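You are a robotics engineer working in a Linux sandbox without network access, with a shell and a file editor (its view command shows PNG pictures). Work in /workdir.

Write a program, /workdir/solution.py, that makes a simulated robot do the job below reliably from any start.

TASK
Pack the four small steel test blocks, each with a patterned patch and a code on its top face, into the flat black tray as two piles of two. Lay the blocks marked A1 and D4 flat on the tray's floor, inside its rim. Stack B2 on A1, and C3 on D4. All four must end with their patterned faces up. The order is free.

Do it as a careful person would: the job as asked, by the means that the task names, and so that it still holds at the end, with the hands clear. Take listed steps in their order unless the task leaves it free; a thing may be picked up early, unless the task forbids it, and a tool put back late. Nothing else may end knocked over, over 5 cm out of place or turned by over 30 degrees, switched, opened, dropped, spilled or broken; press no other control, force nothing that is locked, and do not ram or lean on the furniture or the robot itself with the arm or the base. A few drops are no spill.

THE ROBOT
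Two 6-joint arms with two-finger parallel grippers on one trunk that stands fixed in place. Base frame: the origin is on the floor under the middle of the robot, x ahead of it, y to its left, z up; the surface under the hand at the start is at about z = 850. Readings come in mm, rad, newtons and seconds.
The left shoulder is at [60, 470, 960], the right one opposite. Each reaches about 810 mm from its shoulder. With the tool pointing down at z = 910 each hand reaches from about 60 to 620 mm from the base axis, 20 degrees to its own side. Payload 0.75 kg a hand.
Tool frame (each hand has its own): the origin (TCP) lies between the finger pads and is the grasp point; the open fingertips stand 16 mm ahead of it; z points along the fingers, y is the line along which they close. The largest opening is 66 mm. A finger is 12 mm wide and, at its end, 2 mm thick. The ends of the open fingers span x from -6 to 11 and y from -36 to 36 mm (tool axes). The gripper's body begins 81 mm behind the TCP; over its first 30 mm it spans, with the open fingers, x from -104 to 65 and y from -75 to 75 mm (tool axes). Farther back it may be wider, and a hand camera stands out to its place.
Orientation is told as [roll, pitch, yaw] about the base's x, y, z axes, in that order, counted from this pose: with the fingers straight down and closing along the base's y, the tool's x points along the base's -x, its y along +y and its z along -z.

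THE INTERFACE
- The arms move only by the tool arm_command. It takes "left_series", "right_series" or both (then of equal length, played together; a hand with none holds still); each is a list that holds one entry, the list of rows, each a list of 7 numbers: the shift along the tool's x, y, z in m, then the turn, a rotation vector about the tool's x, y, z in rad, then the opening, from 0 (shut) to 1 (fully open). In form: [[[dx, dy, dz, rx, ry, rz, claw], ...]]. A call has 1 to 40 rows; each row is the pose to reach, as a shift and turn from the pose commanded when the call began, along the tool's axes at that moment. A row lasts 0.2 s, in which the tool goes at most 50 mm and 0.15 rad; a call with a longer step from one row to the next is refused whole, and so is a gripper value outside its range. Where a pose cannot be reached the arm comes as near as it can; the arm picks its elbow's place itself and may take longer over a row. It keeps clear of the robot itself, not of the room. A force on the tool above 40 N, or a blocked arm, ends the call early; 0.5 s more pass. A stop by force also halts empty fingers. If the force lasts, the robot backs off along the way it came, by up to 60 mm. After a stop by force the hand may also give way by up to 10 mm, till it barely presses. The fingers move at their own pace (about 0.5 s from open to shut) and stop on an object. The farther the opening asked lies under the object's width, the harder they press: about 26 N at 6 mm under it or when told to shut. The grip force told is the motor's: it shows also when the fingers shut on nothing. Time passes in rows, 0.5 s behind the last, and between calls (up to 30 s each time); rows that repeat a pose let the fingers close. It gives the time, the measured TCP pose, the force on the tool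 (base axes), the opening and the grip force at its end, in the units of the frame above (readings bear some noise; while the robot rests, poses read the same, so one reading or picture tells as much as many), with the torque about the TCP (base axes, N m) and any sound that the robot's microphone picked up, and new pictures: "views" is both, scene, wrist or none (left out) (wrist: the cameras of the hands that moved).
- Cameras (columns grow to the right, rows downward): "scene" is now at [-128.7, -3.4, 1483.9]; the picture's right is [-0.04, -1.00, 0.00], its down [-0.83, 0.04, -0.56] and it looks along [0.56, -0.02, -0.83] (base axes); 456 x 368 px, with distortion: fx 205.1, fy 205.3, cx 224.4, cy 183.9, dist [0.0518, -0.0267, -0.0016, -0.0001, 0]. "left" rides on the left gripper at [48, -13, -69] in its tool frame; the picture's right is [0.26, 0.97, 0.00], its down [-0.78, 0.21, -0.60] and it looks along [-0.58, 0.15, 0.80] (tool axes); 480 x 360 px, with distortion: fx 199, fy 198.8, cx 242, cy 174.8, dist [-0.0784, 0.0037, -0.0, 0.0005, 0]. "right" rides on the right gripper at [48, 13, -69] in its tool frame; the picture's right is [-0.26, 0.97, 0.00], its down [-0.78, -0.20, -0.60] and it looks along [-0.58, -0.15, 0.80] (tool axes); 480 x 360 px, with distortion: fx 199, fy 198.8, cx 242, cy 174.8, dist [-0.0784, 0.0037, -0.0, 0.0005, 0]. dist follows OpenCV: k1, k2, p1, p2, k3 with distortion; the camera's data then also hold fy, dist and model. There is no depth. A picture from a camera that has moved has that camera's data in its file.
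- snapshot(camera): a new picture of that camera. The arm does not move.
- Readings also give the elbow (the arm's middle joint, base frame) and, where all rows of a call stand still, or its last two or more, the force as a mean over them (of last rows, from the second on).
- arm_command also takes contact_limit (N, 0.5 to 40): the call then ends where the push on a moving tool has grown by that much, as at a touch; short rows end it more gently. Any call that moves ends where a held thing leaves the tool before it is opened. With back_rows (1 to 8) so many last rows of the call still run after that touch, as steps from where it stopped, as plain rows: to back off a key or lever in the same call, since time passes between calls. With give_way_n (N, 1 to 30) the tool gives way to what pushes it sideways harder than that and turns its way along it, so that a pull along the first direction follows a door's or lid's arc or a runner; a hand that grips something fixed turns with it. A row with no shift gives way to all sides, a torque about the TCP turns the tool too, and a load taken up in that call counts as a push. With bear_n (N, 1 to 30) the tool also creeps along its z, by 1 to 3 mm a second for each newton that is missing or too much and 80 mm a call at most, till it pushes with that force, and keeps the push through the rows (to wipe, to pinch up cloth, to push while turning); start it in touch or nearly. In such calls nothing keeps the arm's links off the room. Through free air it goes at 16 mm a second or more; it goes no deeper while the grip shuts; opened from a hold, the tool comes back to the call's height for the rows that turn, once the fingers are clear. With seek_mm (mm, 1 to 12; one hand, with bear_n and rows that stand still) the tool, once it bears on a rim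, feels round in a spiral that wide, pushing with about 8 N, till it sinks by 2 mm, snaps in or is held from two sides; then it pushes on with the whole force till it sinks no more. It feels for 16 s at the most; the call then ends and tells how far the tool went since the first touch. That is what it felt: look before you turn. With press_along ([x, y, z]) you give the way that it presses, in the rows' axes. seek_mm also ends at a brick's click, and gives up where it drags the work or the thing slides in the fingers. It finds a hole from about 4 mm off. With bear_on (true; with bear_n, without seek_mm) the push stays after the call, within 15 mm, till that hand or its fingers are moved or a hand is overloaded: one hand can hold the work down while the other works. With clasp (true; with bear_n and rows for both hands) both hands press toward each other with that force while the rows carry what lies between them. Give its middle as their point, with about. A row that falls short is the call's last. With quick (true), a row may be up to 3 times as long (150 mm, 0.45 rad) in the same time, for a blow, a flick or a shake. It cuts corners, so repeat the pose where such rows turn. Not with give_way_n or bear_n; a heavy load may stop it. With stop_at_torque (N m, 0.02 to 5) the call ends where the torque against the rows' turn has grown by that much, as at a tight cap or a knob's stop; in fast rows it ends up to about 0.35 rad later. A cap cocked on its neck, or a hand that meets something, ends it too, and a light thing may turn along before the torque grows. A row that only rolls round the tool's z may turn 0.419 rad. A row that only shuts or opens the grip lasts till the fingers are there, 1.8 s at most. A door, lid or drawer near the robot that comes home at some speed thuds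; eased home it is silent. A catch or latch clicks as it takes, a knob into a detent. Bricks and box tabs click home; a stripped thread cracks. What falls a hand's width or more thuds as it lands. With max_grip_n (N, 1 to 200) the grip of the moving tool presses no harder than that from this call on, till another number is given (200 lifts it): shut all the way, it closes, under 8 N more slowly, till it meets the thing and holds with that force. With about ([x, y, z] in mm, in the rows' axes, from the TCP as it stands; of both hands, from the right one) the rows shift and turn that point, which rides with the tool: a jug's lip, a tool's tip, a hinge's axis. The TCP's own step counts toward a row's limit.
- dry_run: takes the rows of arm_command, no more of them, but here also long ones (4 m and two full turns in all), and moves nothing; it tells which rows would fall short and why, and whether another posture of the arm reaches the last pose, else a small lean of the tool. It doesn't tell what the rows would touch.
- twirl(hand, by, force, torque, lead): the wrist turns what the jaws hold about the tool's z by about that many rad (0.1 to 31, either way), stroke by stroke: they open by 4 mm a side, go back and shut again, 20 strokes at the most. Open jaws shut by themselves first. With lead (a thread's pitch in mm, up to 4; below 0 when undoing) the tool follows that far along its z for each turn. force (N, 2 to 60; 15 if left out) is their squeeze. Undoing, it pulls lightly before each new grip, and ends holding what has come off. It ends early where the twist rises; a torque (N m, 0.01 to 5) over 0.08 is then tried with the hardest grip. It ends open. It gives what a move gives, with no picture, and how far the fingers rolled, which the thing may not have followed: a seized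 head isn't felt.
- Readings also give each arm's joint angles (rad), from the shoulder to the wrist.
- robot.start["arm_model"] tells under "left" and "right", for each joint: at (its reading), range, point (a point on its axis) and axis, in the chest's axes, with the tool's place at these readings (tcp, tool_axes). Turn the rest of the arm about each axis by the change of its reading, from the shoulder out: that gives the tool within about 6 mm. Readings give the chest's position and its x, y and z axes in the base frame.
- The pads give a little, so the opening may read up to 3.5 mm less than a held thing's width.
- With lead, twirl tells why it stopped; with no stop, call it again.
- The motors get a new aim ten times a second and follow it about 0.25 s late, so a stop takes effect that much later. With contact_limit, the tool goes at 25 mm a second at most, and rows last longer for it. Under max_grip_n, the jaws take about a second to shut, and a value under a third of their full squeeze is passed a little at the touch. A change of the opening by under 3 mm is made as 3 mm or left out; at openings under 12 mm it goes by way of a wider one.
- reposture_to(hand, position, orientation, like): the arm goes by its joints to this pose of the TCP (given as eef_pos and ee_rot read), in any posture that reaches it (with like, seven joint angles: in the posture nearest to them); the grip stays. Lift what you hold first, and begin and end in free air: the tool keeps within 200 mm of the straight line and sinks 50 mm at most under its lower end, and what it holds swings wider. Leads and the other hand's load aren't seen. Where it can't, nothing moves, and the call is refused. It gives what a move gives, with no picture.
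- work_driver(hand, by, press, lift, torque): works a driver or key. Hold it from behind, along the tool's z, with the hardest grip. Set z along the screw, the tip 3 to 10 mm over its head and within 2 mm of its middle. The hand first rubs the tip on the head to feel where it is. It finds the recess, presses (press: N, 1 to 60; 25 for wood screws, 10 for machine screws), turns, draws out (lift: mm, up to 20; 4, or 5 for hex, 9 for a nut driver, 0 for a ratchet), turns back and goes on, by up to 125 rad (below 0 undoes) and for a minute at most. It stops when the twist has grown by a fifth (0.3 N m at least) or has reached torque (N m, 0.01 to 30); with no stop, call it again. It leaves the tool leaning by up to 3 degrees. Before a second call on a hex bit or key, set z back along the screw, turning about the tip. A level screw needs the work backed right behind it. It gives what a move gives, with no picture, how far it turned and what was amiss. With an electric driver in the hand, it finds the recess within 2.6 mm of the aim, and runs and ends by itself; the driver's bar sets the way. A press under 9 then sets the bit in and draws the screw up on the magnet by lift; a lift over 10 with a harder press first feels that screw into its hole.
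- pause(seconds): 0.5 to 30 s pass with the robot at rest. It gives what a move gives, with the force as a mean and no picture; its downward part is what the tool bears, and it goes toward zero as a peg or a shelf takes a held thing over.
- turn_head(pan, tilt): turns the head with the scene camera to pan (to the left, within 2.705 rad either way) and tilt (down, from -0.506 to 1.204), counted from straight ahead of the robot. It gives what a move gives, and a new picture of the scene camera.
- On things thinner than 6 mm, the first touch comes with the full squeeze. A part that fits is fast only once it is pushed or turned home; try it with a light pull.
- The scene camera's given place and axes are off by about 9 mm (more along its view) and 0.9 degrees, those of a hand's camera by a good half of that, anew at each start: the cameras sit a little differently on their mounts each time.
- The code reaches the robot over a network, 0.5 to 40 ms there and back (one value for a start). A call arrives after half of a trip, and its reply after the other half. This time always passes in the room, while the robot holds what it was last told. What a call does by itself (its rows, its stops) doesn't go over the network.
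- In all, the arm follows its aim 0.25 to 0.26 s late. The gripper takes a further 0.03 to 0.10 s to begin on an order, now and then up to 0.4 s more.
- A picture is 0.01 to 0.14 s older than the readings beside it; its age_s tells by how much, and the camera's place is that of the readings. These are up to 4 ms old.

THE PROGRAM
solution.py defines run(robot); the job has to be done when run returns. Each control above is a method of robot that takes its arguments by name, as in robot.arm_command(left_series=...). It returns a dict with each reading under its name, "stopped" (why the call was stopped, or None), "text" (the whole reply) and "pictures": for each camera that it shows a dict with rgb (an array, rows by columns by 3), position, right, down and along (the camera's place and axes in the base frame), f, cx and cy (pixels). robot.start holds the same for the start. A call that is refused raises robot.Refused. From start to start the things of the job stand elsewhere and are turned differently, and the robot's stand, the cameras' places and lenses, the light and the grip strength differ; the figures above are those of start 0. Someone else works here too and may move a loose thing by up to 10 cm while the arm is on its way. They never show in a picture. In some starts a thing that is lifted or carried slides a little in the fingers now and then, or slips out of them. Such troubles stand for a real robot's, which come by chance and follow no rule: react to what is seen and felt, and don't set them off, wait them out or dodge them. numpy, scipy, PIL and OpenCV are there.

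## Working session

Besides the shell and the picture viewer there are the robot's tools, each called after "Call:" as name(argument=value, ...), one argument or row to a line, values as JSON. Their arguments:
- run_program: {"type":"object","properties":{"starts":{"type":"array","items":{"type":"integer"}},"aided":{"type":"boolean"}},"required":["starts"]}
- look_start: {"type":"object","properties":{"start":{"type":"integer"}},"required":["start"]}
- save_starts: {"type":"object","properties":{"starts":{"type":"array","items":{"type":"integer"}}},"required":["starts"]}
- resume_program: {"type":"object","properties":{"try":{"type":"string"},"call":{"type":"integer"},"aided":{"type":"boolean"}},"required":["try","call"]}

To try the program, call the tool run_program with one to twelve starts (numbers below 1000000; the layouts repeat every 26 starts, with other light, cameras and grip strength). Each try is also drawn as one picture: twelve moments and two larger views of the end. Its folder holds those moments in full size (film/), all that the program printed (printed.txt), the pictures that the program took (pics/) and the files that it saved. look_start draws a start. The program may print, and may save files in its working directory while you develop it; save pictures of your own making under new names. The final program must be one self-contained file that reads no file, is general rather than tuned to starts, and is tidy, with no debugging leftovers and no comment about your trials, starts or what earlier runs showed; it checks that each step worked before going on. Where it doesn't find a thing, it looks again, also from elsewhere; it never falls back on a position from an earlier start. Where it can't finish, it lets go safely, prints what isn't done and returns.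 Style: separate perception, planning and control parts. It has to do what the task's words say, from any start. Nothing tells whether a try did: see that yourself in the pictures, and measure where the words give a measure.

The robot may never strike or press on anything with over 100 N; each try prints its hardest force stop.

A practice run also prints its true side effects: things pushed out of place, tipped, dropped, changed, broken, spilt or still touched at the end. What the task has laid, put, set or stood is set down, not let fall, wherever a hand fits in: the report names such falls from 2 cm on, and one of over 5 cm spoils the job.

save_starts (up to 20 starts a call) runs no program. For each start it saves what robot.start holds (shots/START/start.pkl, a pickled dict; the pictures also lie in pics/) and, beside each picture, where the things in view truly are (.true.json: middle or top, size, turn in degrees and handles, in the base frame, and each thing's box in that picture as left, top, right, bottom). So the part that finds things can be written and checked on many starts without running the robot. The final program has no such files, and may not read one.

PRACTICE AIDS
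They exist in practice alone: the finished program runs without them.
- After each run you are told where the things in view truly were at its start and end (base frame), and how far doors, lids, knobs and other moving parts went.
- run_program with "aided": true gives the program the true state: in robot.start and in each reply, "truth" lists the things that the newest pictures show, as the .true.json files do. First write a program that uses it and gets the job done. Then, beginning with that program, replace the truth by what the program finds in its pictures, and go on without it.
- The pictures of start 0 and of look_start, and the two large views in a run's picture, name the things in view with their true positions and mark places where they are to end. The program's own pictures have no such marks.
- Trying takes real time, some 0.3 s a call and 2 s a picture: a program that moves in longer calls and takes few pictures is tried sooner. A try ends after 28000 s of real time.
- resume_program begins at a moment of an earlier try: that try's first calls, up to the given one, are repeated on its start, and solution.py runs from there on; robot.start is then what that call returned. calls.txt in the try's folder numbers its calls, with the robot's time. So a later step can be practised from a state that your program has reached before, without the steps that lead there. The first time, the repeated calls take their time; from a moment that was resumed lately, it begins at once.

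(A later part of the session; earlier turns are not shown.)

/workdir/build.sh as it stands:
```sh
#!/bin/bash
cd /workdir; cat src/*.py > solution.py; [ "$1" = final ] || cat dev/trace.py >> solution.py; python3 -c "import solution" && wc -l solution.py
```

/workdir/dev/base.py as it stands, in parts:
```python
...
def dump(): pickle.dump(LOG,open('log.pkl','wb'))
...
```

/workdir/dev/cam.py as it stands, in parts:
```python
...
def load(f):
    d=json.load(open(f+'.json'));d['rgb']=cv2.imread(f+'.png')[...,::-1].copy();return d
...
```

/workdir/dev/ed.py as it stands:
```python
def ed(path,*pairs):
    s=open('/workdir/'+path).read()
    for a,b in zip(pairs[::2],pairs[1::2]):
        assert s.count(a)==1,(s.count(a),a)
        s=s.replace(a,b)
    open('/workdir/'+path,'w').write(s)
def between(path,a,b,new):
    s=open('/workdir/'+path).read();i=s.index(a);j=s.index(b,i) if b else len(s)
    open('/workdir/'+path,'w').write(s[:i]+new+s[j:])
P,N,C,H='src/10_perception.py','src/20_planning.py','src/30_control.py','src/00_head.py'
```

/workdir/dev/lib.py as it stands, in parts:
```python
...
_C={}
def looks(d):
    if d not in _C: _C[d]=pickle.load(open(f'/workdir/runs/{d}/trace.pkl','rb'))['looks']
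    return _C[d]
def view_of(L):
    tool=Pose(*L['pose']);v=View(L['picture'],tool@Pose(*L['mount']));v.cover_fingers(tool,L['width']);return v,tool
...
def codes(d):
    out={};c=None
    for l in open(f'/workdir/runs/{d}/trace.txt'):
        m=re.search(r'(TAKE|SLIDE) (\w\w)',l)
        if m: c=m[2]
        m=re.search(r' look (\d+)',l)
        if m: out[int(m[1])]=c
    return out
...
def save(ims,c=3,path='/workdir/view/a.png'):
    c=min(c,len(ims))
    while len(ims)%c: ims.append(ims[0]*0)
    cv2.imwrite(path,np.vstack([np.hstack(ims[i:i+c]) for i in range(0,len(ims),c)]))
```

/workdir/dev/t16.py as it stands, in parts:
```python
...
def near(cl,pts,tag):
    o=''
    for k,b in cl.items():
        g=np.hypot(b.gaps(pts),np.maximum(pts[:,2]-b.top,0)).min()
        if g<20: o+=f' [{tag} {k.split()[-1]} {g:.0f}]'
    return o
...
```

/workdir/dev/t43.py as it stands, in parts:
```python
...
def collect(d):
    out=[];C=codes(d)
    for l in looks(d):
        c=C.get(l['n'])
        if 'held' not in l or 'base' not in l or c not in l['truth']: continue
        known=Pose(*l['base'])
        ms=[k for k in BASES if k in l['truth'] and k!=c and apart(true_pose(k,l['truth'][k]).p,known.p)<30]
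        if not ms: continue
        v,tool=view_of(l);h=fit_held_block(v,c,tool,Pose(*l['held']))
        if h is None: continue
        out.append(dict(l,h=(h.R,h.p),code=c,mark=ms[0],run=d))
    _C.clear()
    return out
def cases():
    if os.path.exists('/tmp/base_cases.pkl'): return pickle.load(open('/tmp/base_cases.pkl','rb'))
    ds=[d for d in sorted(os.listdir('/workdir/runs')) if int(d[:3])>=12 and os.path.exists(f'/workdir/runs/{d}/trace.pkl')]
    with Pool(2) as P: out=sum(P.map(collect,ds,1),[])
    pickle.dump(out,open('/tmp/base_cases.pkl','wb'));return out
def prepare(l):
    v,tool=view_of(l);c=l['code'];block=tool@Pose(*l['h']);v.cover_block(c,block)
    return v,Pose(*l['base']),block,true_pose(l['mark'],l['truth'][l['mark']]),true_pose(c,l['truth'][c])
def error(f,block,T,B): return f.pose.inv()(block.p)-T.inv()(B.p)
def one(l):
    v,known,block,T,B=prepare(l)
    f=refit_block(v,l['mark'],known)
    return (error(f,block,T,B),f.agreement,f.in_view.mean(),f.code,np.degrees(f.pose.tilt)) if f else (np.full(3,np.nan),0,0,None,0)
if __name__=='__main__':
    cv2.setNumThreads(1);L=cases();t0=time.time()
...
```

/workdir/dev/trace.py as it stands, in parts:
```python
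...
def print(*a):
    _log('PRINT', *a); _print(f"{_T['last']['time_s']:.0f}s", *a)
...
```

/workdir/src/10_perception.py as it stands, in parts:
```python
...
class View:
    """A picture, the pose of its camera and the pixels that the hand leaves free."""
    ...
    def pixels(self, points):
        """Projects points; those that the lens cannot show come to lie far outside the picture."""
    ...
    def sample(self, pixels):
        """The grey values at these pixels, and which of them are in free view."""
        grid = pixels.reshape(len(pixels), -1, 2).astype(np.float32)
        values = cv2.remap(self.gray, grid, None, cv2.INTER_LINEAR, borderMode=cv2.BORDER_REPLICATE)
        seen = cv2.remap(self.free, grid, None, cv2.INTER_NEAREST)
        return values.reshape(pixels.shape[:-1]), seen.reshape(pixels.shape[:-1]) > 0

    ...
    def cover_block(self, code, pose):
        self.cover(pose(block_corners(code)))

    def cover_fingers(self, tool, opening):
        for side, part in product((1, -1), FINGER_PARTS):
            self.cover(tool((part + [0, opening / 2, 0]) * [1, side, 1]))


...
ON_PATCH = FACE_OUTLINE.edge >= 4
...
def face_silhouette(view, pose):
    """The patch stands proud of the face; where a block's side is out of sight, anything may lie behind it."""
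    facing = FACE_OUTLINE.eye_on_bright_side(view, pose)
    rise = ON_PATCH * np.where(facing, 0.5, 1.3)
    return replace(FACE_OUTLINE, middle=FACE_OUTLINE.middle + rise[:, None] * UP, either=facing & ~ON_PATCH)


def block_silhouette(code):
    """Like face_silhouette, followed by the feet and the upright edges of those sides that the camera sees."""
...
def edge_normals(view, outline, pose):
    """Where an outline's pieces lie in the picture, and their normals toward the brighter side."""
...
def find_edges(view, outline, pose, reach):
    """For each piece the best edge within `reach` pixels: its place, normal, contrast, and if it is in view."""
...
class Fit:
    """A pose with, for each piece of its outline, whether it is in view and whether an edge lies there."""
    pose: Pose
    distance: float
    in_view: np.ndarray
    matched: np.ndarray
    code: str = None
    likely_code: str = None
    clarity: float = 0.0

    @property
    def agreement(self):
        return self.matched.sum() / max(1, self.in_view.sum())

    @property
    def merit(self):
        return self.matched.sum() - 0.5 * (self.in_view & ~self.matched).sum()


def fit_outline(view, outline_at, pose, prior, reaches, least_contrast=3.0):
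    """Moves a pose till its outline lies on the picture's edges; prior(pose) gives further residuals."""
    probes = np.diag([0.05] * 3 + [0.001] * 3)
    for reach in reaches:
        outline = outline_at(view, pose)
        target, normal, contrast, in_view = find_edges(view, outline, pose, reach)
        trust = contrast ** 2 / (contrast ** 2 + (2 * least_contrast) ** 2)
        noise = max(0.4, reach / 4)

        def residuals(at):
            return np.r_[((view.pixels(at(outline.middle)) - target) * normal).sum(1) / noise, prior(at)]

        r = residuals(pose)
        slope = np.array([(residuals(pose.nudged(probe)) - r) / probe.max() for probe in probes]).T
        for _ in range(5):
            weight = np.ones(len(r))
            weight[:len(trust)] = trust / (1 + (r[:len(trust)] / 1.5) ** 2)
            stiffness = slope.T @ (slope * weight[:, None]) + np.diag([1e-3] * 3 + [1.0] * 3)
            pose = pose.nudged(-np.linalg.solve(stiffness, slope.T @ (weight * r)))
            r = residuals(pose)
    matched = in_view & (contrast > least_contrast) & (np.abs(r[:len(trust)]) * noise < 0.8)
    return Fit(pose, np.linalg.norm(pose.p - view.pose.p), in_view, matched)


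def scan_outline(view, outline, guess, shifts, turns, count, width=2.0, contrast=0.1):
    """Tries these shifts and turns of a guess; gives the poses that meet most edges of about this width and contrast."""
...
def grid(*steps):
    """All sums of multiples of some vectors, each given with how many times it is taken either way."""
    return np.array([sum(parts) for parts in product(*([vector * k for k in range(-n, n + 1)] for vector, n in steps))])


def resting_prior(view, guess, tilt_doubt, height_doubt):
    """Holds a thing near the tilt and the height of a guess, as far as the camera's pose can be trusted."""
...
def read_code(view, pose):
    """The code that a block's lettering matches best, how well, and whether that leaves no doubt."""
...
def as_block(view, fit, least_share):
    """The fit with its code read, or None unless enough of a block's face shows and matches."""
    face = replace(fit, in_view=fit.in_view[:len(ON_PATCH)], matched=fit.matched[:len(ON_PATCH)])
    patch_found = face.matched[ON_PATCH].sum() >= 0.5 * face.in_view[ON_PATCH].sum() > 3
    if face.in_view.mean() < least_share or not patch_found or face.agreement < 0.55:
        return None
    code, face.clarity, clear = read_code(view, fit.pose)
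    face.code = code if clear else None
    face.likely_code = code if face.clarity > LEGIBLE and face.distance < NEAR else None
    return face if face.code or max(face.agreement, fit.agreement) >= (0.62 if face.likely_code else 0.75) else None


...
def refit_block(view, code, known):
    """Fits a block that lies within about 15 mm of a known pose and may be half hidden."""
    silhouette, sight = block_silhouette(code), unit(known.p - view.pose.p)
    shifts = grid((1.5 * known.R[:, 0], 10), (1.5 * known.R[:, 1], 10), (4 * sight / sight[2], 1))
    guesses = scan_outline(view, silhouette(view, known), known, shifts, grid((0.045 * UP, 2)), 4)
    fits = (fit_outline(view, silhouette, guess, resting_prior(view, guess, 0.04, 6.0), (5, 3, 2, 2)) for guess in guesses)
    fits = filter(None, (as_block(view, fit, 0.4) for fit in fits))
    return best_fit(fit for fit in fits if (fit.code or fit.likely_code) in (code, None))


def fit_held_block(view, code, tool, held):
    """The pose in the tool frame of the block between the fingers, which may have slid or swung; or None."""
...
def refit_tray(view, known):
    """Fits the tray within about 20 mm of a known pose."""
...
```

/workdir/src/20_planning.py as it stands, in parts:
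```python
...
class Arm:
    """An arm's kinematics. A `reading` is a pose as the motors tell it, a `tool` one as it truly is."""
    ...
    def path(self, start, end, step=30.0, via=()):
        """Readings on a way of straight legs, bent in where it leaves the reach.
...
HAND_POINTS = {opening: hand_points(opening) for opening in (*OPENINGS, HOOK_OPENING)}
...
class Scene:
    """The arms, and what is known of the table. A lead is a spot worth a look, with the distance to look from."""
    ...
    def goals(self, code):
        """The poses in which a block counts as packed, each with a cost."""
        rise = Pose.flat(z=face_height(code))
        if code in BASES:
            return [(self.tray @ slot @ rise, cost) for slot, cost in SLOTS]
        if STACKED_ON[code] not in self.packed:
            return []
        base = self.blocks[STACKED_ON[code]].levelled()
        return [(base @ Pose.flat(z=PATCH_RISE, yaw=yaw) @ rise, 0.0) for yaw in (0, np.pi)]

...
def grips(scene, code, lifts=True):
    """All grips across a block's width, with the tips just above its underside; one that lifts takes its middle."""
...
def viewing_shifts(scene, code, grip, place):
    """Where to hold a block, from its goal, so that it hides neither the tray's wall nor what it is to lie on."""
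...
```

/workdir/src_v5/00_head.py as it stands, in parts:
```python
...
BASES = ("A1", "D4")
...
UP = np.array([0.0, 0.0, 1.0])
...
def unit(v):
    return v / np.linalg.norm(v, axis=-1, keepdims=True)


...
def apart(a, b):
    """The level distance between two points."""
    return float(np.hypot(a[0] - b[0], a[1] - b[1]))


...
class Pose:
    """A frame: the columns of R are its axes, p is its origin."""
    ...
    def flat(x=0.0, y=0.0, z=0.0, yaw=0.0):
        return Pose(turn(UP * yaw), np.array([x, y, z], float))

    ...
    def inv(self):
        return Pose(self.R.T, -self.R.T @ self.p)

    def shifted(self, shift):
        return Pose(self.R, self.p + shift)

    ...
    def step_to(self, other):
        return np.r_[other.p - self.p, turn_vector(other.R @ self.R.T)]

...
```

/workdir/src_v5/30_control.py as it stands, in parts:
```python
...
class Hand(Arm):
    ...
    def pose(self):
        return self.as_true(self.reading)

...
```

```bash
cd /workdir/dev; sed -i 's/    _C.clear()/    __import__("lib")._C.clear()/' t43.py; time OMP_NUM_THREADS=1 python3 t43.py
```

```text
013_start18 24 C3 D4 lean 30 [nan nan nan] a0.00 v0.00 t0.0 None
013_start18 25 C3 D4 lean 29 [nan nan nan] a0.00 v0.00 t0.0 None
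013_start18 26 C3 D4 lean 29 [nan nan nan] a0.00 v0.00 t0.0 None
014_start4 32 B2 A1 lean 14 [ -9.9 117.8   1.4] a0.95 v0.83 t1.6 None
016_start12 26 A1 D4 lean 35 [0.9 3.7 2.6] a0.75 v0.83 t3.4 None
016_start5 19 A1 D4 lean 30 [1.6 2.4 3.6] a0.84 v0.67 t0.1 D4
018_start10 15 A1 D4 lean 20 [ 8.3  0.7 -0.8] a0.83 v0.85 t1.3 None
018_start10 33 B2 A1 lean 44 [-4.6  0.2 -0.4] a1.00 v0.85 t1.5 A1
019_start24 26 C3 D4 lean 10 [-6.5  1.1  7.7] a0.96 v0.58 t5.6 None
020_start24 34 C3 D4 lean 10 [-5.4  1.   8.4] a0.96 v0.58 t5.6 None
025_start48 58 A1 D4 lean 44 [nan nan nan] a0.00 v0.00 t0.0 None
025_start48 59 A1 D4 lean 44 [ 3.2 -2.4  1.4] a0.81 v1.00 t0.9 None
025_start48 78 C3 D4 lean 20 [-1.1 -4.7 -0.2] a0.93 v0.60 t0.7 None
028_start26 15 A1 D4 lean 35 [ 0.5 -2.   3.9] a0.84 v0.79 t1.9 D4
029_start28 24 B2 A1 lean 10 [-1.3 13.8 10.2] a0.75 v0.67 t2.2 None
029_start28 31 B2 A1 lean 1 [13.4  3.5 10.9] a0.75 v0.58 t1.5 None
029_start31 14 A1 D4 lean 30 [-1.2  2.   3.6] a0.85 v0.81 t0.9 D4
029_start34 23 B2 A1 lean 0 [-0.8 -6.2 -2.9] a0.83 v0.50 t4.3 None
029_start38 27 C3 D4 lean 10 [-1.  -0.6  4.1] a1.00 v0.48 t1.8 D4
029_start45 26 C3 D4 lean 5 [6.5 1.2 6.8] a0.97 v0.69 t2.9 None
upper 114 none 3 rms [ 2.1 11.3  2.2] mean [-0.   1.2  0.7] max [ 13.4 117.8  10.9] 51s
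base 49 none 1 rms [1.7 1.3 2. ] mean [0.1 0.3 1.1] max [8.3 3.7 3.9] 51s
real	1m41.839s
user	3m7.398s
sys	0m9.985s
```

```bash
cd /workdir/dev; cat > t44.py <<'E'
from t43 import *
want=[('029_start28',24),('029_start28',31),('019_start24',26),('029_start45',26),('029_start34',23),('018_start10',15)]
ims=[]
for l in cases():
    if (l['run'],l['n']) not in want: continue
    v,known,block,T,B=prepare(l);code=l['mark'];sil=block_silhouette(code)
    f=refit_block(v,code,known)
    g=known.shifted(known.R@(known.inv()(block.p)-T.inv()(B.p)))
    ft=fit_outline(v,sil,g,resting_prior(v,g,0.04,6.0),(3,2,2));fa=as_block(v,ft,0.4)
    print(l['run'],l['n'],'true-known',known.inv()(g.p),'chosen',error(f,block,T,B),f'merit {f.merit} cl {f.clarity:.2f}','| from truth',error(ft,block,T,B),f'a{ft.agreement:.2f}',fa and (fa.merit,round(fa.clarity,2),round(fa.agreement,2)))
    for x in (f,fa or ft):
        im=cv2.cvtColor(l['picture']['rgb'],cv2.COLOR_RGB2BGR).copy();im[v.free==0]//=2
        im=cv2.resize(im,None,fx=2,fy=2,interpolation=cv2.INTER_CUBIC)
        O=face_silhouette(v,x.pose)
        for u,m,iv in zip(v.pixels(x.pose(O.middle)),x.matched,x.in_view):
            cv2.circle(im,tuple(np.round(2*u+.5).astype(int)),2,(0,255,0) if m else (0,0,255) if iv else (255,128,0),-1)
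        c=np.clip((2*v.pixels(f.pose.p)).astype(int),(180,180),(780,540));ims.append(im[c[1]-180:c[1]+180,c[0]-180:c[0]+180])
save(ims,4)
E
python3 t44.py
```

```text
018_start10 15 true-known [14.6 -2.8  3.4] chosen [ 8.3  0.7 -0.8] merit 30.5 cl 0.00 | from truth [ 3.3  0.3 -2.6] a0.51 None
019_start24 26 true-known [-9.4 -3.6  2.8] chosen [-6.5  1.1  7.7] merit 26.5 cl 0.00 | from truth [-0.  -1.   0.5] a1.00 (np.float64(26.0), 0.0, np.float64(1.0))
029_start28 24 true-known [4.2 2.9 2.6] chosen [-1.3 13.8 10.2] merit 20.0 cl 0.00 | from truth [ 2.1 -2.  -3.4] a0.93 (np.float64(19.5), 0.0, np.float64(0.95))
029_start28 31 true-known [3.  2.  2.9] chosen [13.4  3.5 10.9] merit 17.5 cl 0.00 | from truth [ 0.8 -3.  -1.7] a1.00 None
029_start34 23 true-known [ 3.3 -6.5  1.7] chosen [-0.8 -6.2 -2.9] merit 18.0 cl 0.78 | from truth [-0.4 -0.4  0. ] a1.00 (np.float64(21.0), 0.96, np.float64(1.0))
029_start45 26 true-known [ 0.8 -2.5  2.2] chosen [6.5 1.2 6.8] merit 31.5 cl 0.00 | from truth [ 1.2 -0.3 -3.2] a0.81 (np.float64(25.0), 0.0, np.float64(1.0))
```

View /workdir/view/a.png

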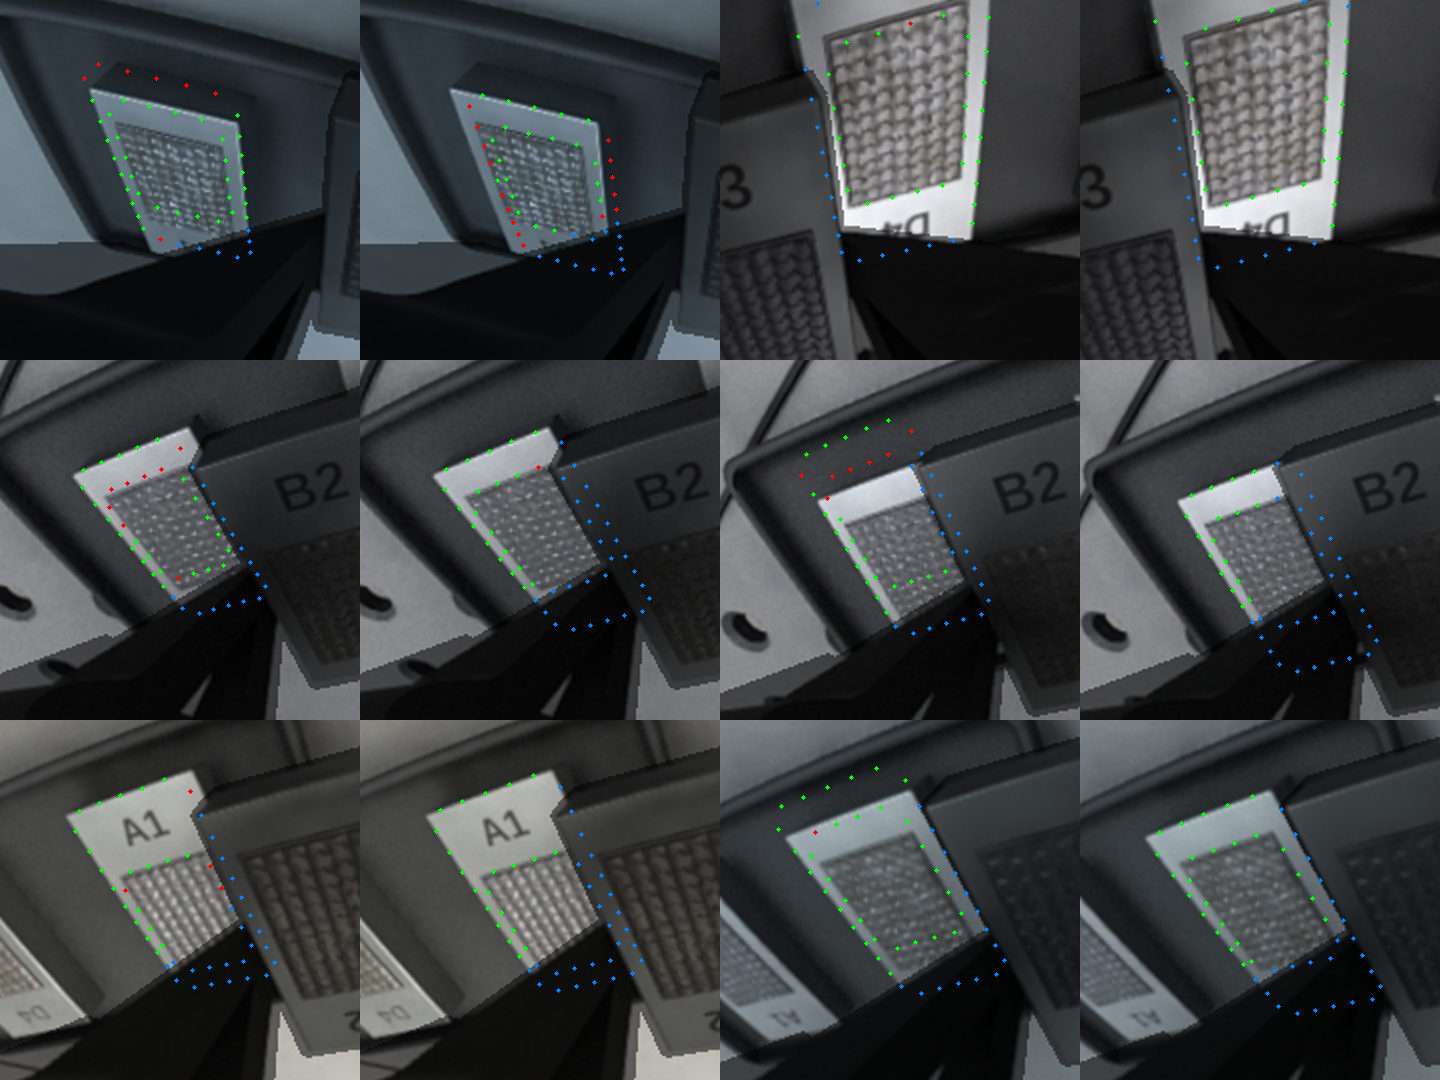

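```bash
cd /workdir/dev; cat > t45.py <<'E'
from t43 import *
RING=np.array([(x,s*17.7,0) for x in np.arange(-32,33,3.) for s in(1,-1)]+[(x,y,0) for x in(-32.5,-29,17,33) for y in np.arange(-15,16,3.)])
def cand(l):
    v,known,block,T,B=prepare(l);code=l['mark']
    sil,sight=block_silhouette(code),unit(known.p-v.pose.p)
    shifts=grid((1.5*known.R[:,0],10),(1.5*known.R[:,1],10),(4*sight/sight[2],1))
    out=[]
    for k,g in enumerate(scan_outline(v,sil(v,known),known,shifts,grid((0.045*UP,2)),8)):
        f=fit_outline(v,sil,g,resting_prior(v,g,0.04,6.0),(5,3,2,2))
        O=sil(v,f.pose);t,n,con,iv=find_edges(v,O,f.pose,2)
        mid,spots,nn=edge_normals(v,O,f.pose)
        lv=v.sample(spots)[0].mean(1)
        c,cl,clear=read_code(v,f.pose)
        rv,rs=v.sample(v.pixels(f.pose(RING))[:,None])
        out.append(dict(k=k,e=error(f,block,T,B),matched=f.matched,iv=f.in_view,con=con,lv=lv,cl=cl,clear=clear,ring=rv[:,0],rs=rs[:,0],step=known.step_to(f.pose),ok=as_block(v,f,0.4) is not None,either=O.either))
    return dict(run=l['run'],n=l['n'],code=l['code'],c=out)
if __name__=='__main__':
    cv2.setNumThreads(1)
    with Pool(2) as P: R=P.map(cand,cases(),4)
    pickle.dump(R,open('/tmp/cands.pkl','wb'))
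E
time OMP_NUM_THREADS=1 python3 t45.py
cat > t46.py <<'E'
from t45 import *
R=pickle.load(open('/tmp/cands.pkl','rb'));N=len(ON_PATCH)
skip={('014_start4',32)}
def rough(c):
    s=c['rs']
    if s.sum()<12: return 1
    A=np.c_[np.ones(s.sum()),RING[s,:2]];y=np.log(c['ring'][s]+15)
    return np.sqrt(np.mean((y-A@np.linalg.lstsq(A,y,rcond=None)[0])**2))
def run(name,score,count=4,ok=lambda c:c['ok'],show=False):
    E=[];none=0;bad=[]
    for r in R:
        if (r['run'],r['n']) in skip: continue
        cs=[c for c in r['c'][:count] if ok(c)]
        if not cs: none+=1;continue
        c=max(cs,key=score);E.append(c['e'])
        if np.abs(c['e']).max()>4.5: bad.append(f"{r['run'][:3]}/{r['run'][9:]}:{r['n']}:{np.abs(c['e']).max():.0f}")
    E=np.array(E);print(f'{name:28s} n{count} none {none} rms',np.sqrt((E**2).mean(0)).round(2).tolist(),*bad)
m=lambda c:c['matched'][:N];u=lambda c:(c['iv']&~c['matched'])[:N]
if __name__=='__main__':
  for n in(4,8):
    run('now',lambda c:m(c).sum()-.5*u(c).sum()+20*c['cl'],n)
    run('miss1.5',lambda c:m(c).sum()-1.5*u(c).sum()+20*c['cl'],n)
    for s in(10,25,60):
        run(f'sat{s}',lambda c:(m(c)*(c['con']/(c['con']+s))[:N]).sum()*(1+s/30)-.5*u(c).sum()+20*c['cl'],n)
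    run('lin',lambda c:(m(c)*c['con'][:N]).sum()/30-.5*u(c).sum()+20*c['cl'],n)
    for w in(30,60,120): run(f'rough{w}',lambda c:m(c).sum()-.5*u(c).sum()+20*c['cl']-w*rough(c),n)
E
python3 t46.py
```

```text
now                          n4 none 4 rms [1.87, 1.64, 2.11] 018/10:15:8 018/10:33:5 019/24:26:8 020/24:34:8 025/48:78:5 029/28:24:14 029/28:31:13 029/34:23:6 029/45:26:7
miss1.5                      n4 none 4 rms [1.75, 1.22, 1.75] 018/10:15:8 018/10:33:5 025/48:78:5 029/28:31:13 029/34:23:6 029/45:26:7
sat10                        n4 none 4 rms [1.67, 1.21, 1.69] 018/10:15:8 018/10:33:5 025/48:78:5 029/28:31:13 029/34:23:6
sat25                        n4 none 4 rms [1.67, 1.21, 1.69] 018/10:15:8 018/10:33:5 025/48:78:5 029/28:31:13 029/34:23:6
sat60                        n4 none 4 rms [1.67, 1.21, 1.69] 018/10:15:8 018/10:33:5 025/48:78:5 029/28:31:13 029/34:23:6
lin                          n4 none 4 rms [1.67, 1.21, 1.69] 018/10:15:8 018/10:33:5 025/48:78:5 029/28:31:13 029/34:23:6
rough30                      n4 none 4 rms [1.8, 1.21, 1.89] 018/10:15:8 018/10:33:5 019/24:26:8 020/24:34:8 025/48:78:5 029/28:31:13 029/34:23:6
rough60                      n4 none 4 rms [1.8, 1.21, 1.89] 018/10:15:8 018/10:33:5 019/24:26:8 020/24:34:8 025/48:78:5 029/28:31:13 029/34:23:6
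rough120                     n4 none 4 rms [1.8, 1.21, 1.89] 018/10:15:8 018/10:33:5 019/24:26:8 020/24:34:8 025/48:78:5 029/28:31:13 029/34:23:6
now                          n8 none 4 rms [1.75, 1.63, 2.11] 018/10:33:5 019/24:26:8 020/24:34:8 025/48:78:5 029/28:24:14 029/28:31:13 029/34:23:6 029/45:26:7
miss1.5                      n8 none 4 rms [1.62, 1.22, 1.75] 018/10:33:5 025/48:78:5 029/28:31:13 029/34:23:6 029/45:26:7
sat10                        n8 none 4 rms [1.54, 1.21, 1.7] 018/10:33:5 025/48:78:5 029/28:31:13 029/34:23:6
sat25                        n8 none 4 rms [1.54, 1.21, 1.7] 018/10:33:5 025/48:78:5 029/28:31:13 029/34:23:6
sat60                        n8 none 4 rms [1.54, 1.21, 1.7] 018/10:33:5 025/48:78:5 029/28:31:13 029/34:23:6
lin                          n8 none 4 rms [1.54, 1.21, 1.7] 018/10:33:5 025/48:78:5 029/28:31:13 029/34:23:6
rough30                      n8 none 4 rms [1.68, 1.21, 1.89] 018/10:33:5 019/24:26:8 020/24:34:8 025/48:78:5 029/28:31:13 029/34:23:6
rough60                      n8 none 4 rms [1.68, 1.21, 1.89] 018/10:33:5 019/24:26:8 020/24:34:8 025/48:78:5 029/28:31:13 029/34:23:6
rough120                     n8 none 4 rms [1.68, 1.21, 1.89] 018/10:33:5 019/24:26:8 020/24:34:8 025/48:78:5 029/28:31:13 029/34:23:6
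real	1m10.832s
user	2m11.622s
sys	0m5.865s
```

```bash
cd /workdir/dev; cat > t47.py <<'E'
from t43 import *
l=[l for l in cases() if l['run']=='029_start28' and l['n']==31][0]
arm=Arm('right');sc=Scene([arm]);mount=Pose(*l['mount'])
for lean in(0,15,30,45):
    g=[g for g in grips(sc,'B2') if abs(np.degrees(g.held.tilt)-lean)<1][0]
    place=Pose.flat(400,0,881.5);base=Pose.flat(400,0,865.5)
    print('lean',lean)
    for fw in(-16,-8,0,8,16):
        row=[]
        for side in(-56,-50,-45,-40,50,56,62,68):
            t=g.tool(place);sh=t.R[:,1]*side+unit(t.R[:,0]*[1,1,0])*fw+UP*20
            tool=t.shifted(sh);v=View(l['picture'],tool@mount);v.cover_fingers(tool,39.6);v.cover_block('B2',tool@g.held)
            s=[]
            for yaw in(0,np.pi):
                b=base@Pose.flat(yaw=yaw);s.append(find_edges(v,face_silhouette(v,b),b,2)[3].mean())
            row.append(f'{min(s):.2f}')
        print('  fw',f'{fw:4d}',*row[:4],'|',*row[4:])
E
python3 t47.py; cat > t48.py <<'E'
from t46 import *
for r in R:
    if (r['run'],r['n']) in(('029_start34',23),('029_start28',31),('025_start48',78),('018_start10',33)):
        print(r['run'],r['n'])
        for c in r['c']: print('  ',c['k'],c['e'],m(c).sum(),u(c).sum(),f"{(m(c)*(c['con']/(c['con']+25))[:N]).sum()*1.83:.1f} cl {c['cl']:.2f}",c['ok'],c['step'][:3])
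E
python3 t48.py
```

```text
lean 0
  fw  -16 0.75 0.73 0.58 0.48 | 0.52 0.62 0.77 0.83
  fw   -8 0.73 0.69 0.56 0.48 | 0.46 0.52 0.65 0.69
  fw    0 0.62 0.60 0.48 0.40 | 0.40 0.44 0.56 0.58
  fw    8 0.54 0.50 0.40 0.33 | 0.31 0.38 0.46 0.48
  fw   16 0.44 0.40 0.33 0.29 | 0.27 0.29 0.38 0.38
lean 15
  fw  -16 0.73 0.71 0.58 0.54 | 0.65 0.81 0.94 0.98
  fw   -8 0.79 0.79 0.62 0.48 | 0.52 0.67 0.83 0.85
  fw    0 0.79 0.75 0.56 0.48 | 0.42 0.54 0.71 0.71
  fw    8 0.67 0.65 0.48 0.42 | 0.38 0.44 0.62 0.62
  fw   16 0.56 0.54 0.42 0.38 | 0.31 0.35 0.50 0.54
lean 30
  fw  -16 0.65 0.67 0.58 0.52 | 0.71 0.77 0.90 1.00
  fw   -8 0.77 0.79 0.71 0.56 | 0.67 0.71 0.88 1.00
  fw    0 0.92 0.88 0.73 0.62 | 0.56 0.65 0.81 0.94
  fw    8 0.94 0.88 0.69 0.56 | 0.46 0.54 0.67 0.83
  fw   16 0.79 0.75 0.58 0.46 | 0.38 0.44 0.56 0.71
lean 45
  fw  -16 0.62 0.62 0.52 0.52 | 0.75 0.81 0.90 0.94
  fw   -8 0.71 0.73 0.62 0.58 | 0.65 0.73 0.81 0.90
  fw    0 0.88 0.85 0.73 0.60 | 0.58 0.62 0.73 0.83
  fw    8 0.98 0.94 0.77 0.67 | 0.52 0.58 0.67 0.77
  fw   16 1.00 0.92 0.73 0.65 | 0.50 0.52 0.58 0.71
018_start10 33
   0 [-4.6  0.2 -0.4] 41 0 39.9 cl 0.93 True [-1.7 -1.9 -4.6]
   1 [ 0.9 -0.3  1.5] 37 9 35.0 cl 0.49 True [-5.  -0.1 -5.5]
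   2 [ 5.7  1.6 -5.8] 20 22 20.1 cl 0.22 False [-9.6  4.6 -1.9]
   3 [-4.6  0.2 -0.4] 41 0 39.9 cl 0.93 True [-1.7 -1.9 -4.6]
   4 [-4.6  0.2 -0.4] 41 0 39.9 cl 0.93 True [-1.7 -1.9 -4.6]
   5 [ 5.   0.8 -3.4] 24 18 23.8 cl 0.15 False [-10.5   5.   -2.7]
   6 [15.2 -1.7  3. ] 25 23 24.2 cl 0.26 False [-12.4   4.2  -6.7]
   7 [22.  -0.9  1.4] 28 15 25.8 cl 0.33 False [-20.8  10.2  -5.8]
025_start48 78
   0 [-1.1 -4.7 -0.2] 27 2 33.9 cl 0.00 True [ 8.   0.3 -5.2]
   1 [-1.1 -4.7 -0.2] 27 2 33.9 cl 0.00 True [ 8.   0.2 -5.2]
   2 [-1.2 -7.9  1. ] 16 9 16.3 cl 0.00 False [11.7  0.9 -6.6]
   3 [ 2.3 -5.  -0.6] 18 8 20.3 cl 0.00 False [ 8.6  4.6 -4.5]
   4 [-1.1 -4.7 -0.3] 27 1 33.9 cl 0.00 True [ 8.   0.2 -5.1]
   5 [-8.7 -4.7 -3.6] 19 8 23.6 cl 0.00 False [ 8.3 -4.4 -2.9]
   6 [-13.3  -4.9  -1.7] 21 6 21.3 cl 0.00 True [  7.4 -10.1  -4.3]
   7 [-13.3  -4.8  -1.9] 21 6 21.3 cl 0.00 True [  7.4 -10.1  -4.2]
029_start28 31
   0 [ 0.7 -2.6  0.2] 17 0 23.1 cl 0.00 False [-5.1  0.8  3. ]
   1 [ 0.8 -2.8 -1. ] 17 0 23.1 cl 0.00 False [-5.5  0.6  3.8]
   2 [ 0.9 -3.1 -2.1] 17 0 23.1 cl 0.00 False [-5.9  0.3  4.5]
   3 [13.4  3.5 10.9] 21 7 19.5 cl 0.00 True [ 6.1 -8.8 -7. ]
   4 [14.2 -1.6  1.7] 19 8 17.9 cl 0.00 False [  0.7 -10.7   1.3]
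   5 [13.8 -1.3  1.4] 19 8 17.9 cl 0.00 False [  0.7 -10.6   1.4]
   6 [0.6 7.2 0.3] 15 13 13.5 cl 0.00 False [3.3 4.3 1.7]
   7 [ 1.8  3.7 -2.9] 14 13 12.9 cl 0.00 False [2.4 3.2 9. ]
029_start34 23
   0 [-0.8 -6.2 -2.9] 20 4 24.8 cl 0.78 True [-2.4  3.4  0.5]
   1 [-0.8 -7.3 -3.7] 19 6 22.8 cl 0.64 True [-2.5  2.9  0.3]
   2 [-0.9 -7.2 -4.3] 19 6 22.8 cl 0.63 True [-2.5  3.1  0.6]
   3 [-4.8 -9.9 11.1] 24 9 20.7 cl 0.10 False [-11.2  -0.6  -8.8]
   4 [-1.2  2.4 -2.6] 11 9 13.0 cl 0.00 False [-0.8 10.9  2.1]
   5 [-1.5  7.6 -1.5] 10 9 11.7 cl 0.00 False [ 0.4 15.4  1.9]
   6 [ -4.6 -10.   10.5] 25 8 20.8 cl 0.10 True [-11.2  -0.5  -8.5]
   7 [-1.2  2.1 -1.1] 12 8 14.4 cl 0.00 False [-1.   9.9  1.5]
```

```bash
cd /workdir; cat dev/t16.py; cat dev/t26.py | head -40
```

```text
"""offline planner test; arguments: layouts, or rN for a random layout"""
from lib import *
import json
sys.path.insert(0,'/workdir')
from kin0 import layout
def lean(g): return round(np.degrees(g.held.tilt))
def clutter(s):
    out={}
    for cam in('scene','left','right'):
        for x in json.load(open(f'/workdir/shots/{s}/pics/000_{cam}.true.json'))['things']:
            if 'foot_top_z' in x and 'coupon' not in x['name'] and 'tray' not in x['name']:
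                out[x['name']]=Box(Pose.flat(*x['centre'][:2],850,np.radians(x['yaw'])),np.array(x['size'][:2])/2,x['foot_top_z'][1])
    return out
def near(cl,pts,tag):
    o=''
    for k,b in cl.items():
        g=np.hypot(b.gaps(pts),np.maximum(pts[:,2]-b.top,0)).min()
        if g<20: o+=f' [{tag} {k.split()[-1]} {g:.0f}]'
    return o
def scene_of(a):
    rnd=a[0]=='r';n=int(a.lstrip('r'));s=n%26
    B,T=layout(s);sc=Scene([Arm('left'),Arm('right')],Pose.flat(*T['centre'][:2],TABLE_Z,np.radians(T['yaw'])),True)
    for k,b in B.items(): sc.blocks[k]=on_table(k,*b['centre'][:2],np.radians(b['yaw'])+np.pi)
    if rnd:
        g=np.random.default_rng(n);sc.tray=Pose.flat(*(sc.tray.p+[*g.uniform(-15,15,2),0]),g.uniform(-3.2,3.2))
        for k in B:
            for t in range(500):
                p=on_table(k,*(np.array(B[k]['centre'][:2])+g.uniform(-1,1,2)*(40+t/4)),g.uniform(-3.2,3.2))
                if sc.is_free(k,p,15) and p.p[0]>285 and min(apart(p.p,x) for x in SHOULDERS.values())<715: break
            sc.blocks[k]=p
    return sc,({} if rnd else clutter(s))
if __name__=='__main__':
  for a in sys.argv[1:]:
    sc,cl=scene_of(a);t0=time.time();o=''
    for step in range(16):
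        if not sc.undone(): break
        m=plan_step(sc)
        if m is None: o+=' STUCK';break
        c=m.code;p=sc.blocks[c]
        if isinstance(m,Move):
            o+=f" {c}{m.grip.arm.side[0].upper()}{lean(m.grip)}"
            if not m.grip.lifts:
                o+=f"drag/s{np.degrees(wrap(m.grip.tool(p).yaw-p.yaw,np.pi)):.0f}/{apart(p.p,m.place.p):.0f}/t{np.degrees(wrap(m.place.yaw-p.yaw)):.0f}"
                o+=near(cl,np.vstack([np.r_[m.grip.tool(q)(HAND_POINTS[66.]),q(block_corners(c))] for q in [p]+drag_way(p,m.place)]),'drag')
            else:
                o+=('' if abs((sc.tray.inv()@m.place).R[0,0])<.5 else '=') if m.final else f'>({m.place.p[0]:.0f},{m.place.p[1]:.0f})'
                o+=near(cl,m.grip.tool(p)(HAND_POINTS[66.]),'grip')
            sc.blocks[c]=m.place
            if m.final: assert sc.lies_packed(c,m.place);sc.packed.add(c)
        else:
            t=m.tool(p,0);o+=f" {c}hook-{m.arm.side[0]}{np.degrees(t.tilt):.0f}/s{np.degrees(m.way-m.arm.bearing(p.p)):.0f}/{m.length:.0f}"
            o+=near(cl,np.vstack([m.tool(p,d)(HAND_POINTS[22.]) for d in np.arange(0,m.length,10)]),'hook')
            sc.blocks[c]=m.outcomes(p,m.length)[1]
    else: o+=' LOOP'
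    print(a,o,f'{time.time()-t0:.0f}s',flush=True)
from lib import *
d=sys.argv[1];t0,t1=map(float,sys.argv[2:4])
M=pickle.load(open(f'/workdir/runs/{d}/trace.pkl','rb'))['moves']
T=[l for l in open(f'/workdir/runs/{d}/trace.txt') if ' move ' in l]
for m,l in zip(M,T):
    t=float(l.split()[0])
    if t0<=t<=t1:
        a=Arm(m[0]);b,g,aim,r=[a.joints(Pose(*x))*1000 for x in m[4:]]
        f=lambda v:' '.join(f'{x:5.0f}' for x in v)
        print(t,'L'*m[1],'chg',f(g-b),'| lead',f(aim-r),'| err',f(r-g),'| j',f(r[[1,2,4]]),l[l.index('span'):].strip())
```

```bash
cd /workdir; rm -f /tmp/tray_cases.pkl; cd dev; cat > t49.py <<'E'
"""held block + base or tray, everything refitted; error relative to the truth"""
from t43 import *
import t31
def both(l):
    v,tool=view_of(l);c=l['code'];h=fit_held_block(v,c,tool,Pose(*l['held']))
    if h is None: return np.full(3,np.nan)
    l=dict(l,h=(h.R,h.p))
    if 'mark' in l: return one(l)[0]
    v,known,block,T,B=t31.prepare(l);f=refit_tray(v,known)
    return t31.error(f,block,T,B) if f else np.full(3,np.nan)
def tray_collect(d):
    C=codes(d);out=[dict(l,code=C[l['n']],run=d) for l in looks(d) if 'held' in l and 'tray' in l and 'base' not in l and C.get(l['n']) in BASES and C[l['n']] in l['truth'] and 'tray' in l['truth']
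        and apart(l['truth'][C[l['n']]]['centre'],l['truth']['tray']['centre'])<110]
    __import__('lib')._C.clear();return out
if __name__=='__main__':
    cv2.setNumThreads(1)
    if not os.path.exists('/tmp/tray2.pkl'): pickle.dump(sum((tray_collect(d) for d in sorted(os.listdir('/workdir/runs')) if int(d[:3])>=12 and os.path.exists(f'/workdir/runs/{d}/trace.pkl')),[]),open('/tmp/tray2.pkl','wb'))
    for name,L in(('block',[l for l in cases() if (l['run'],l['n'])!=('014_start4',32)]),('tray',pickle.load(open('/tmp/tray2.pkl','rb')))):
        with Pool(2) as P: E=np.array(P.map(both,L,4))
        print(name,len(E),'none',np.isnan(E[:,0]).sum(),'rms',np.sqrt(np.nanmean(E**2,0)).round(2).tolist(),*[f"{l['run'][:3]}/{l['run'][9:]}:{l['n']}:{np.abs(e).max():.0f}" for l,e in zip(L,E) if np.abs(e).max()>4.5])
E
OMP_NUM_THREADS=1 python3 t49.py; cd ..; python3 - <<'E'
import sys;sys.path.insert(0,'dev')
from ed import *
ed(P,'''    """A pose with, for each piece of its outline, whether it is in view and whether an edge lies there."""''',
'''    """A pose with, for each piece of its outline, whether it is in view, whether an edge lies there and how strong."""''',
'''    matched: np.ndarray
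    code: str = None''','''    matched: np.ndarray
    contrast: np.ndarray
    code: str = None''',
'''        return self.matched.sum() - 0.5 * (self.in_view & ~self.matched).sum()
''','''        """Faint edges count less: the pattern of a patch has them everywhere."""
        return 1.5 * (self.contrast / (self.contrast + 15))[self.matched].sum() - 0.5 * (self.in_view & ~self.matched).sum()
''',
'''view.pose.p), in_view, matched)''','''view.pose.p), in_view, matched, contrast)''',
'''    face = replace(fit, in_view=fit.in_view[:len(ON_PATCH)], matched=fit.matched[:len(ON_PATCH)])
''','''    face = Fit(fit.pose, fit.distance, *(part[:len(ON_PATCH)] for part in (fit.in_view, fit.matched, fit.contrast)))
''',
'''grid((0.045 * UP, 2)), 4)''','''grid((0.045 * UP, 2)), 6)''',
'''as_block(view, fit, 0.4)''','''as_block(view, fit, 0.33)''')
E
cd dev; OMP_NUM_THREADS=1 python3 t49.py
```

```text
block 162 none 4 rms [1.87, 1.64, 2.11] 018/10:15:8 018/10:33:5 019/24:26:8 020/24:34:8 025/48:78:5 029/28:24:14 029/28:31:13 029/34:23:6 029/45:26:7
tray 77 none 3 rms [1.63, 2.04, 1.17] 014/17:24:7 014/2:14:8 015/17:33:6
block 162 none 3 rms [1.12, 1.3, 1.44] 018/10:33:5 025/48:58:6 025/48:78:5 029/34:23:6
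tray 77 none 3 rms [1.63, 1.55, 1.13] 014/17:24:7 015/17:33:6
```

```bash
cd /workdir; python3 - <<'E'
import sys;sys.path.insert(0,'dev')
from ed import *
ed('dev/t16.py',"""                o+=near(cl,m.grip.tool(p)(HAND_POINTS[66.]),'grip')
""","""                o+=near(cl,m.grip.tool(p)(HAND_POINTS[66.]),'grip')
                if m.final: o+=f"({len(viewing_shifts(sc,c,m.grip,m.place))})"
""")
E
(OMP_NUM_THREADS=1 python3 dev/t16.py $(seq 0 12) > /tmp/a0.txt & OMP_NUM_THREADS=1 python3 dev/t16.py $(seq 13 25) > /tmp/a1.txt; wait); cat /tmp/a0.txt /tmp/a1.txt | grep -oE "(B2|C3)[LR][0-9]+=?\([0-9]\)" | sed -E 's/.*\(/(/' | sort | uniq -c
python3 - <<'E'
import sys;sys.path.insert(0,'dev')
from ed import *
ed(N,'''    if code in BASES:
        ahead = unit(tool.R[:, 0] * [1, 1, 0]) * (10 + 20 * tool.tilt)
        shifts = [ahead + 8 * camera_side, ahead - 30 * camera_side, ahead + 35 * camera_side]
    else:
        shifts = [camera_side * -45, camera_side * 56]
''','''    ahead, sides = (10, (8, -30, 35)) if code in BASES else (-13, (-49, 60))
    shifts = [unit(tool.R[:, 0] * [1, 1, 0]) * (ahead + 20 * tool.tilt) + side * camera_side for side in sides]
''')
E
(OMP_NUM_THREADS=1 python3 dev/t16.py $(seq 0 12) > /tmp/b0.txt & OMP_NUM_THREADS=1 python3 dev/t16.py $(seq 13 25) > /tmp/b1.txt; wait); cat /tmp/b0.txt /tmp/b1.txt | grep -oE "(B2|C3)[LR][0-9]+=?\([0-9]\)" | sed -E 's/.*\(/(/' | sort | uniq -c; grep -E "\(0\)|STUCK|LOOP" /tmp/b?.txt
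```

```text
      8 (1)
     44 (2)
      9 (1)
     43 (2)
```

```bash
cd /workdir; ./build.sh; cat > ov.sh <<'E'
#!/bin/bash
for r in /workdir/runs/$1; do echo "== $(basename $r)"; grep -E "${2:-DRAG|SLIDE|PLACED|PRINT|END}" $r/trace.txt | sed -E 's/ +/ /g; s/\[ /[/g; s/ \]/]/g' | cut -c1-115; done
E
chmod +x ov.sh
```

```text
1809 solution.py
```

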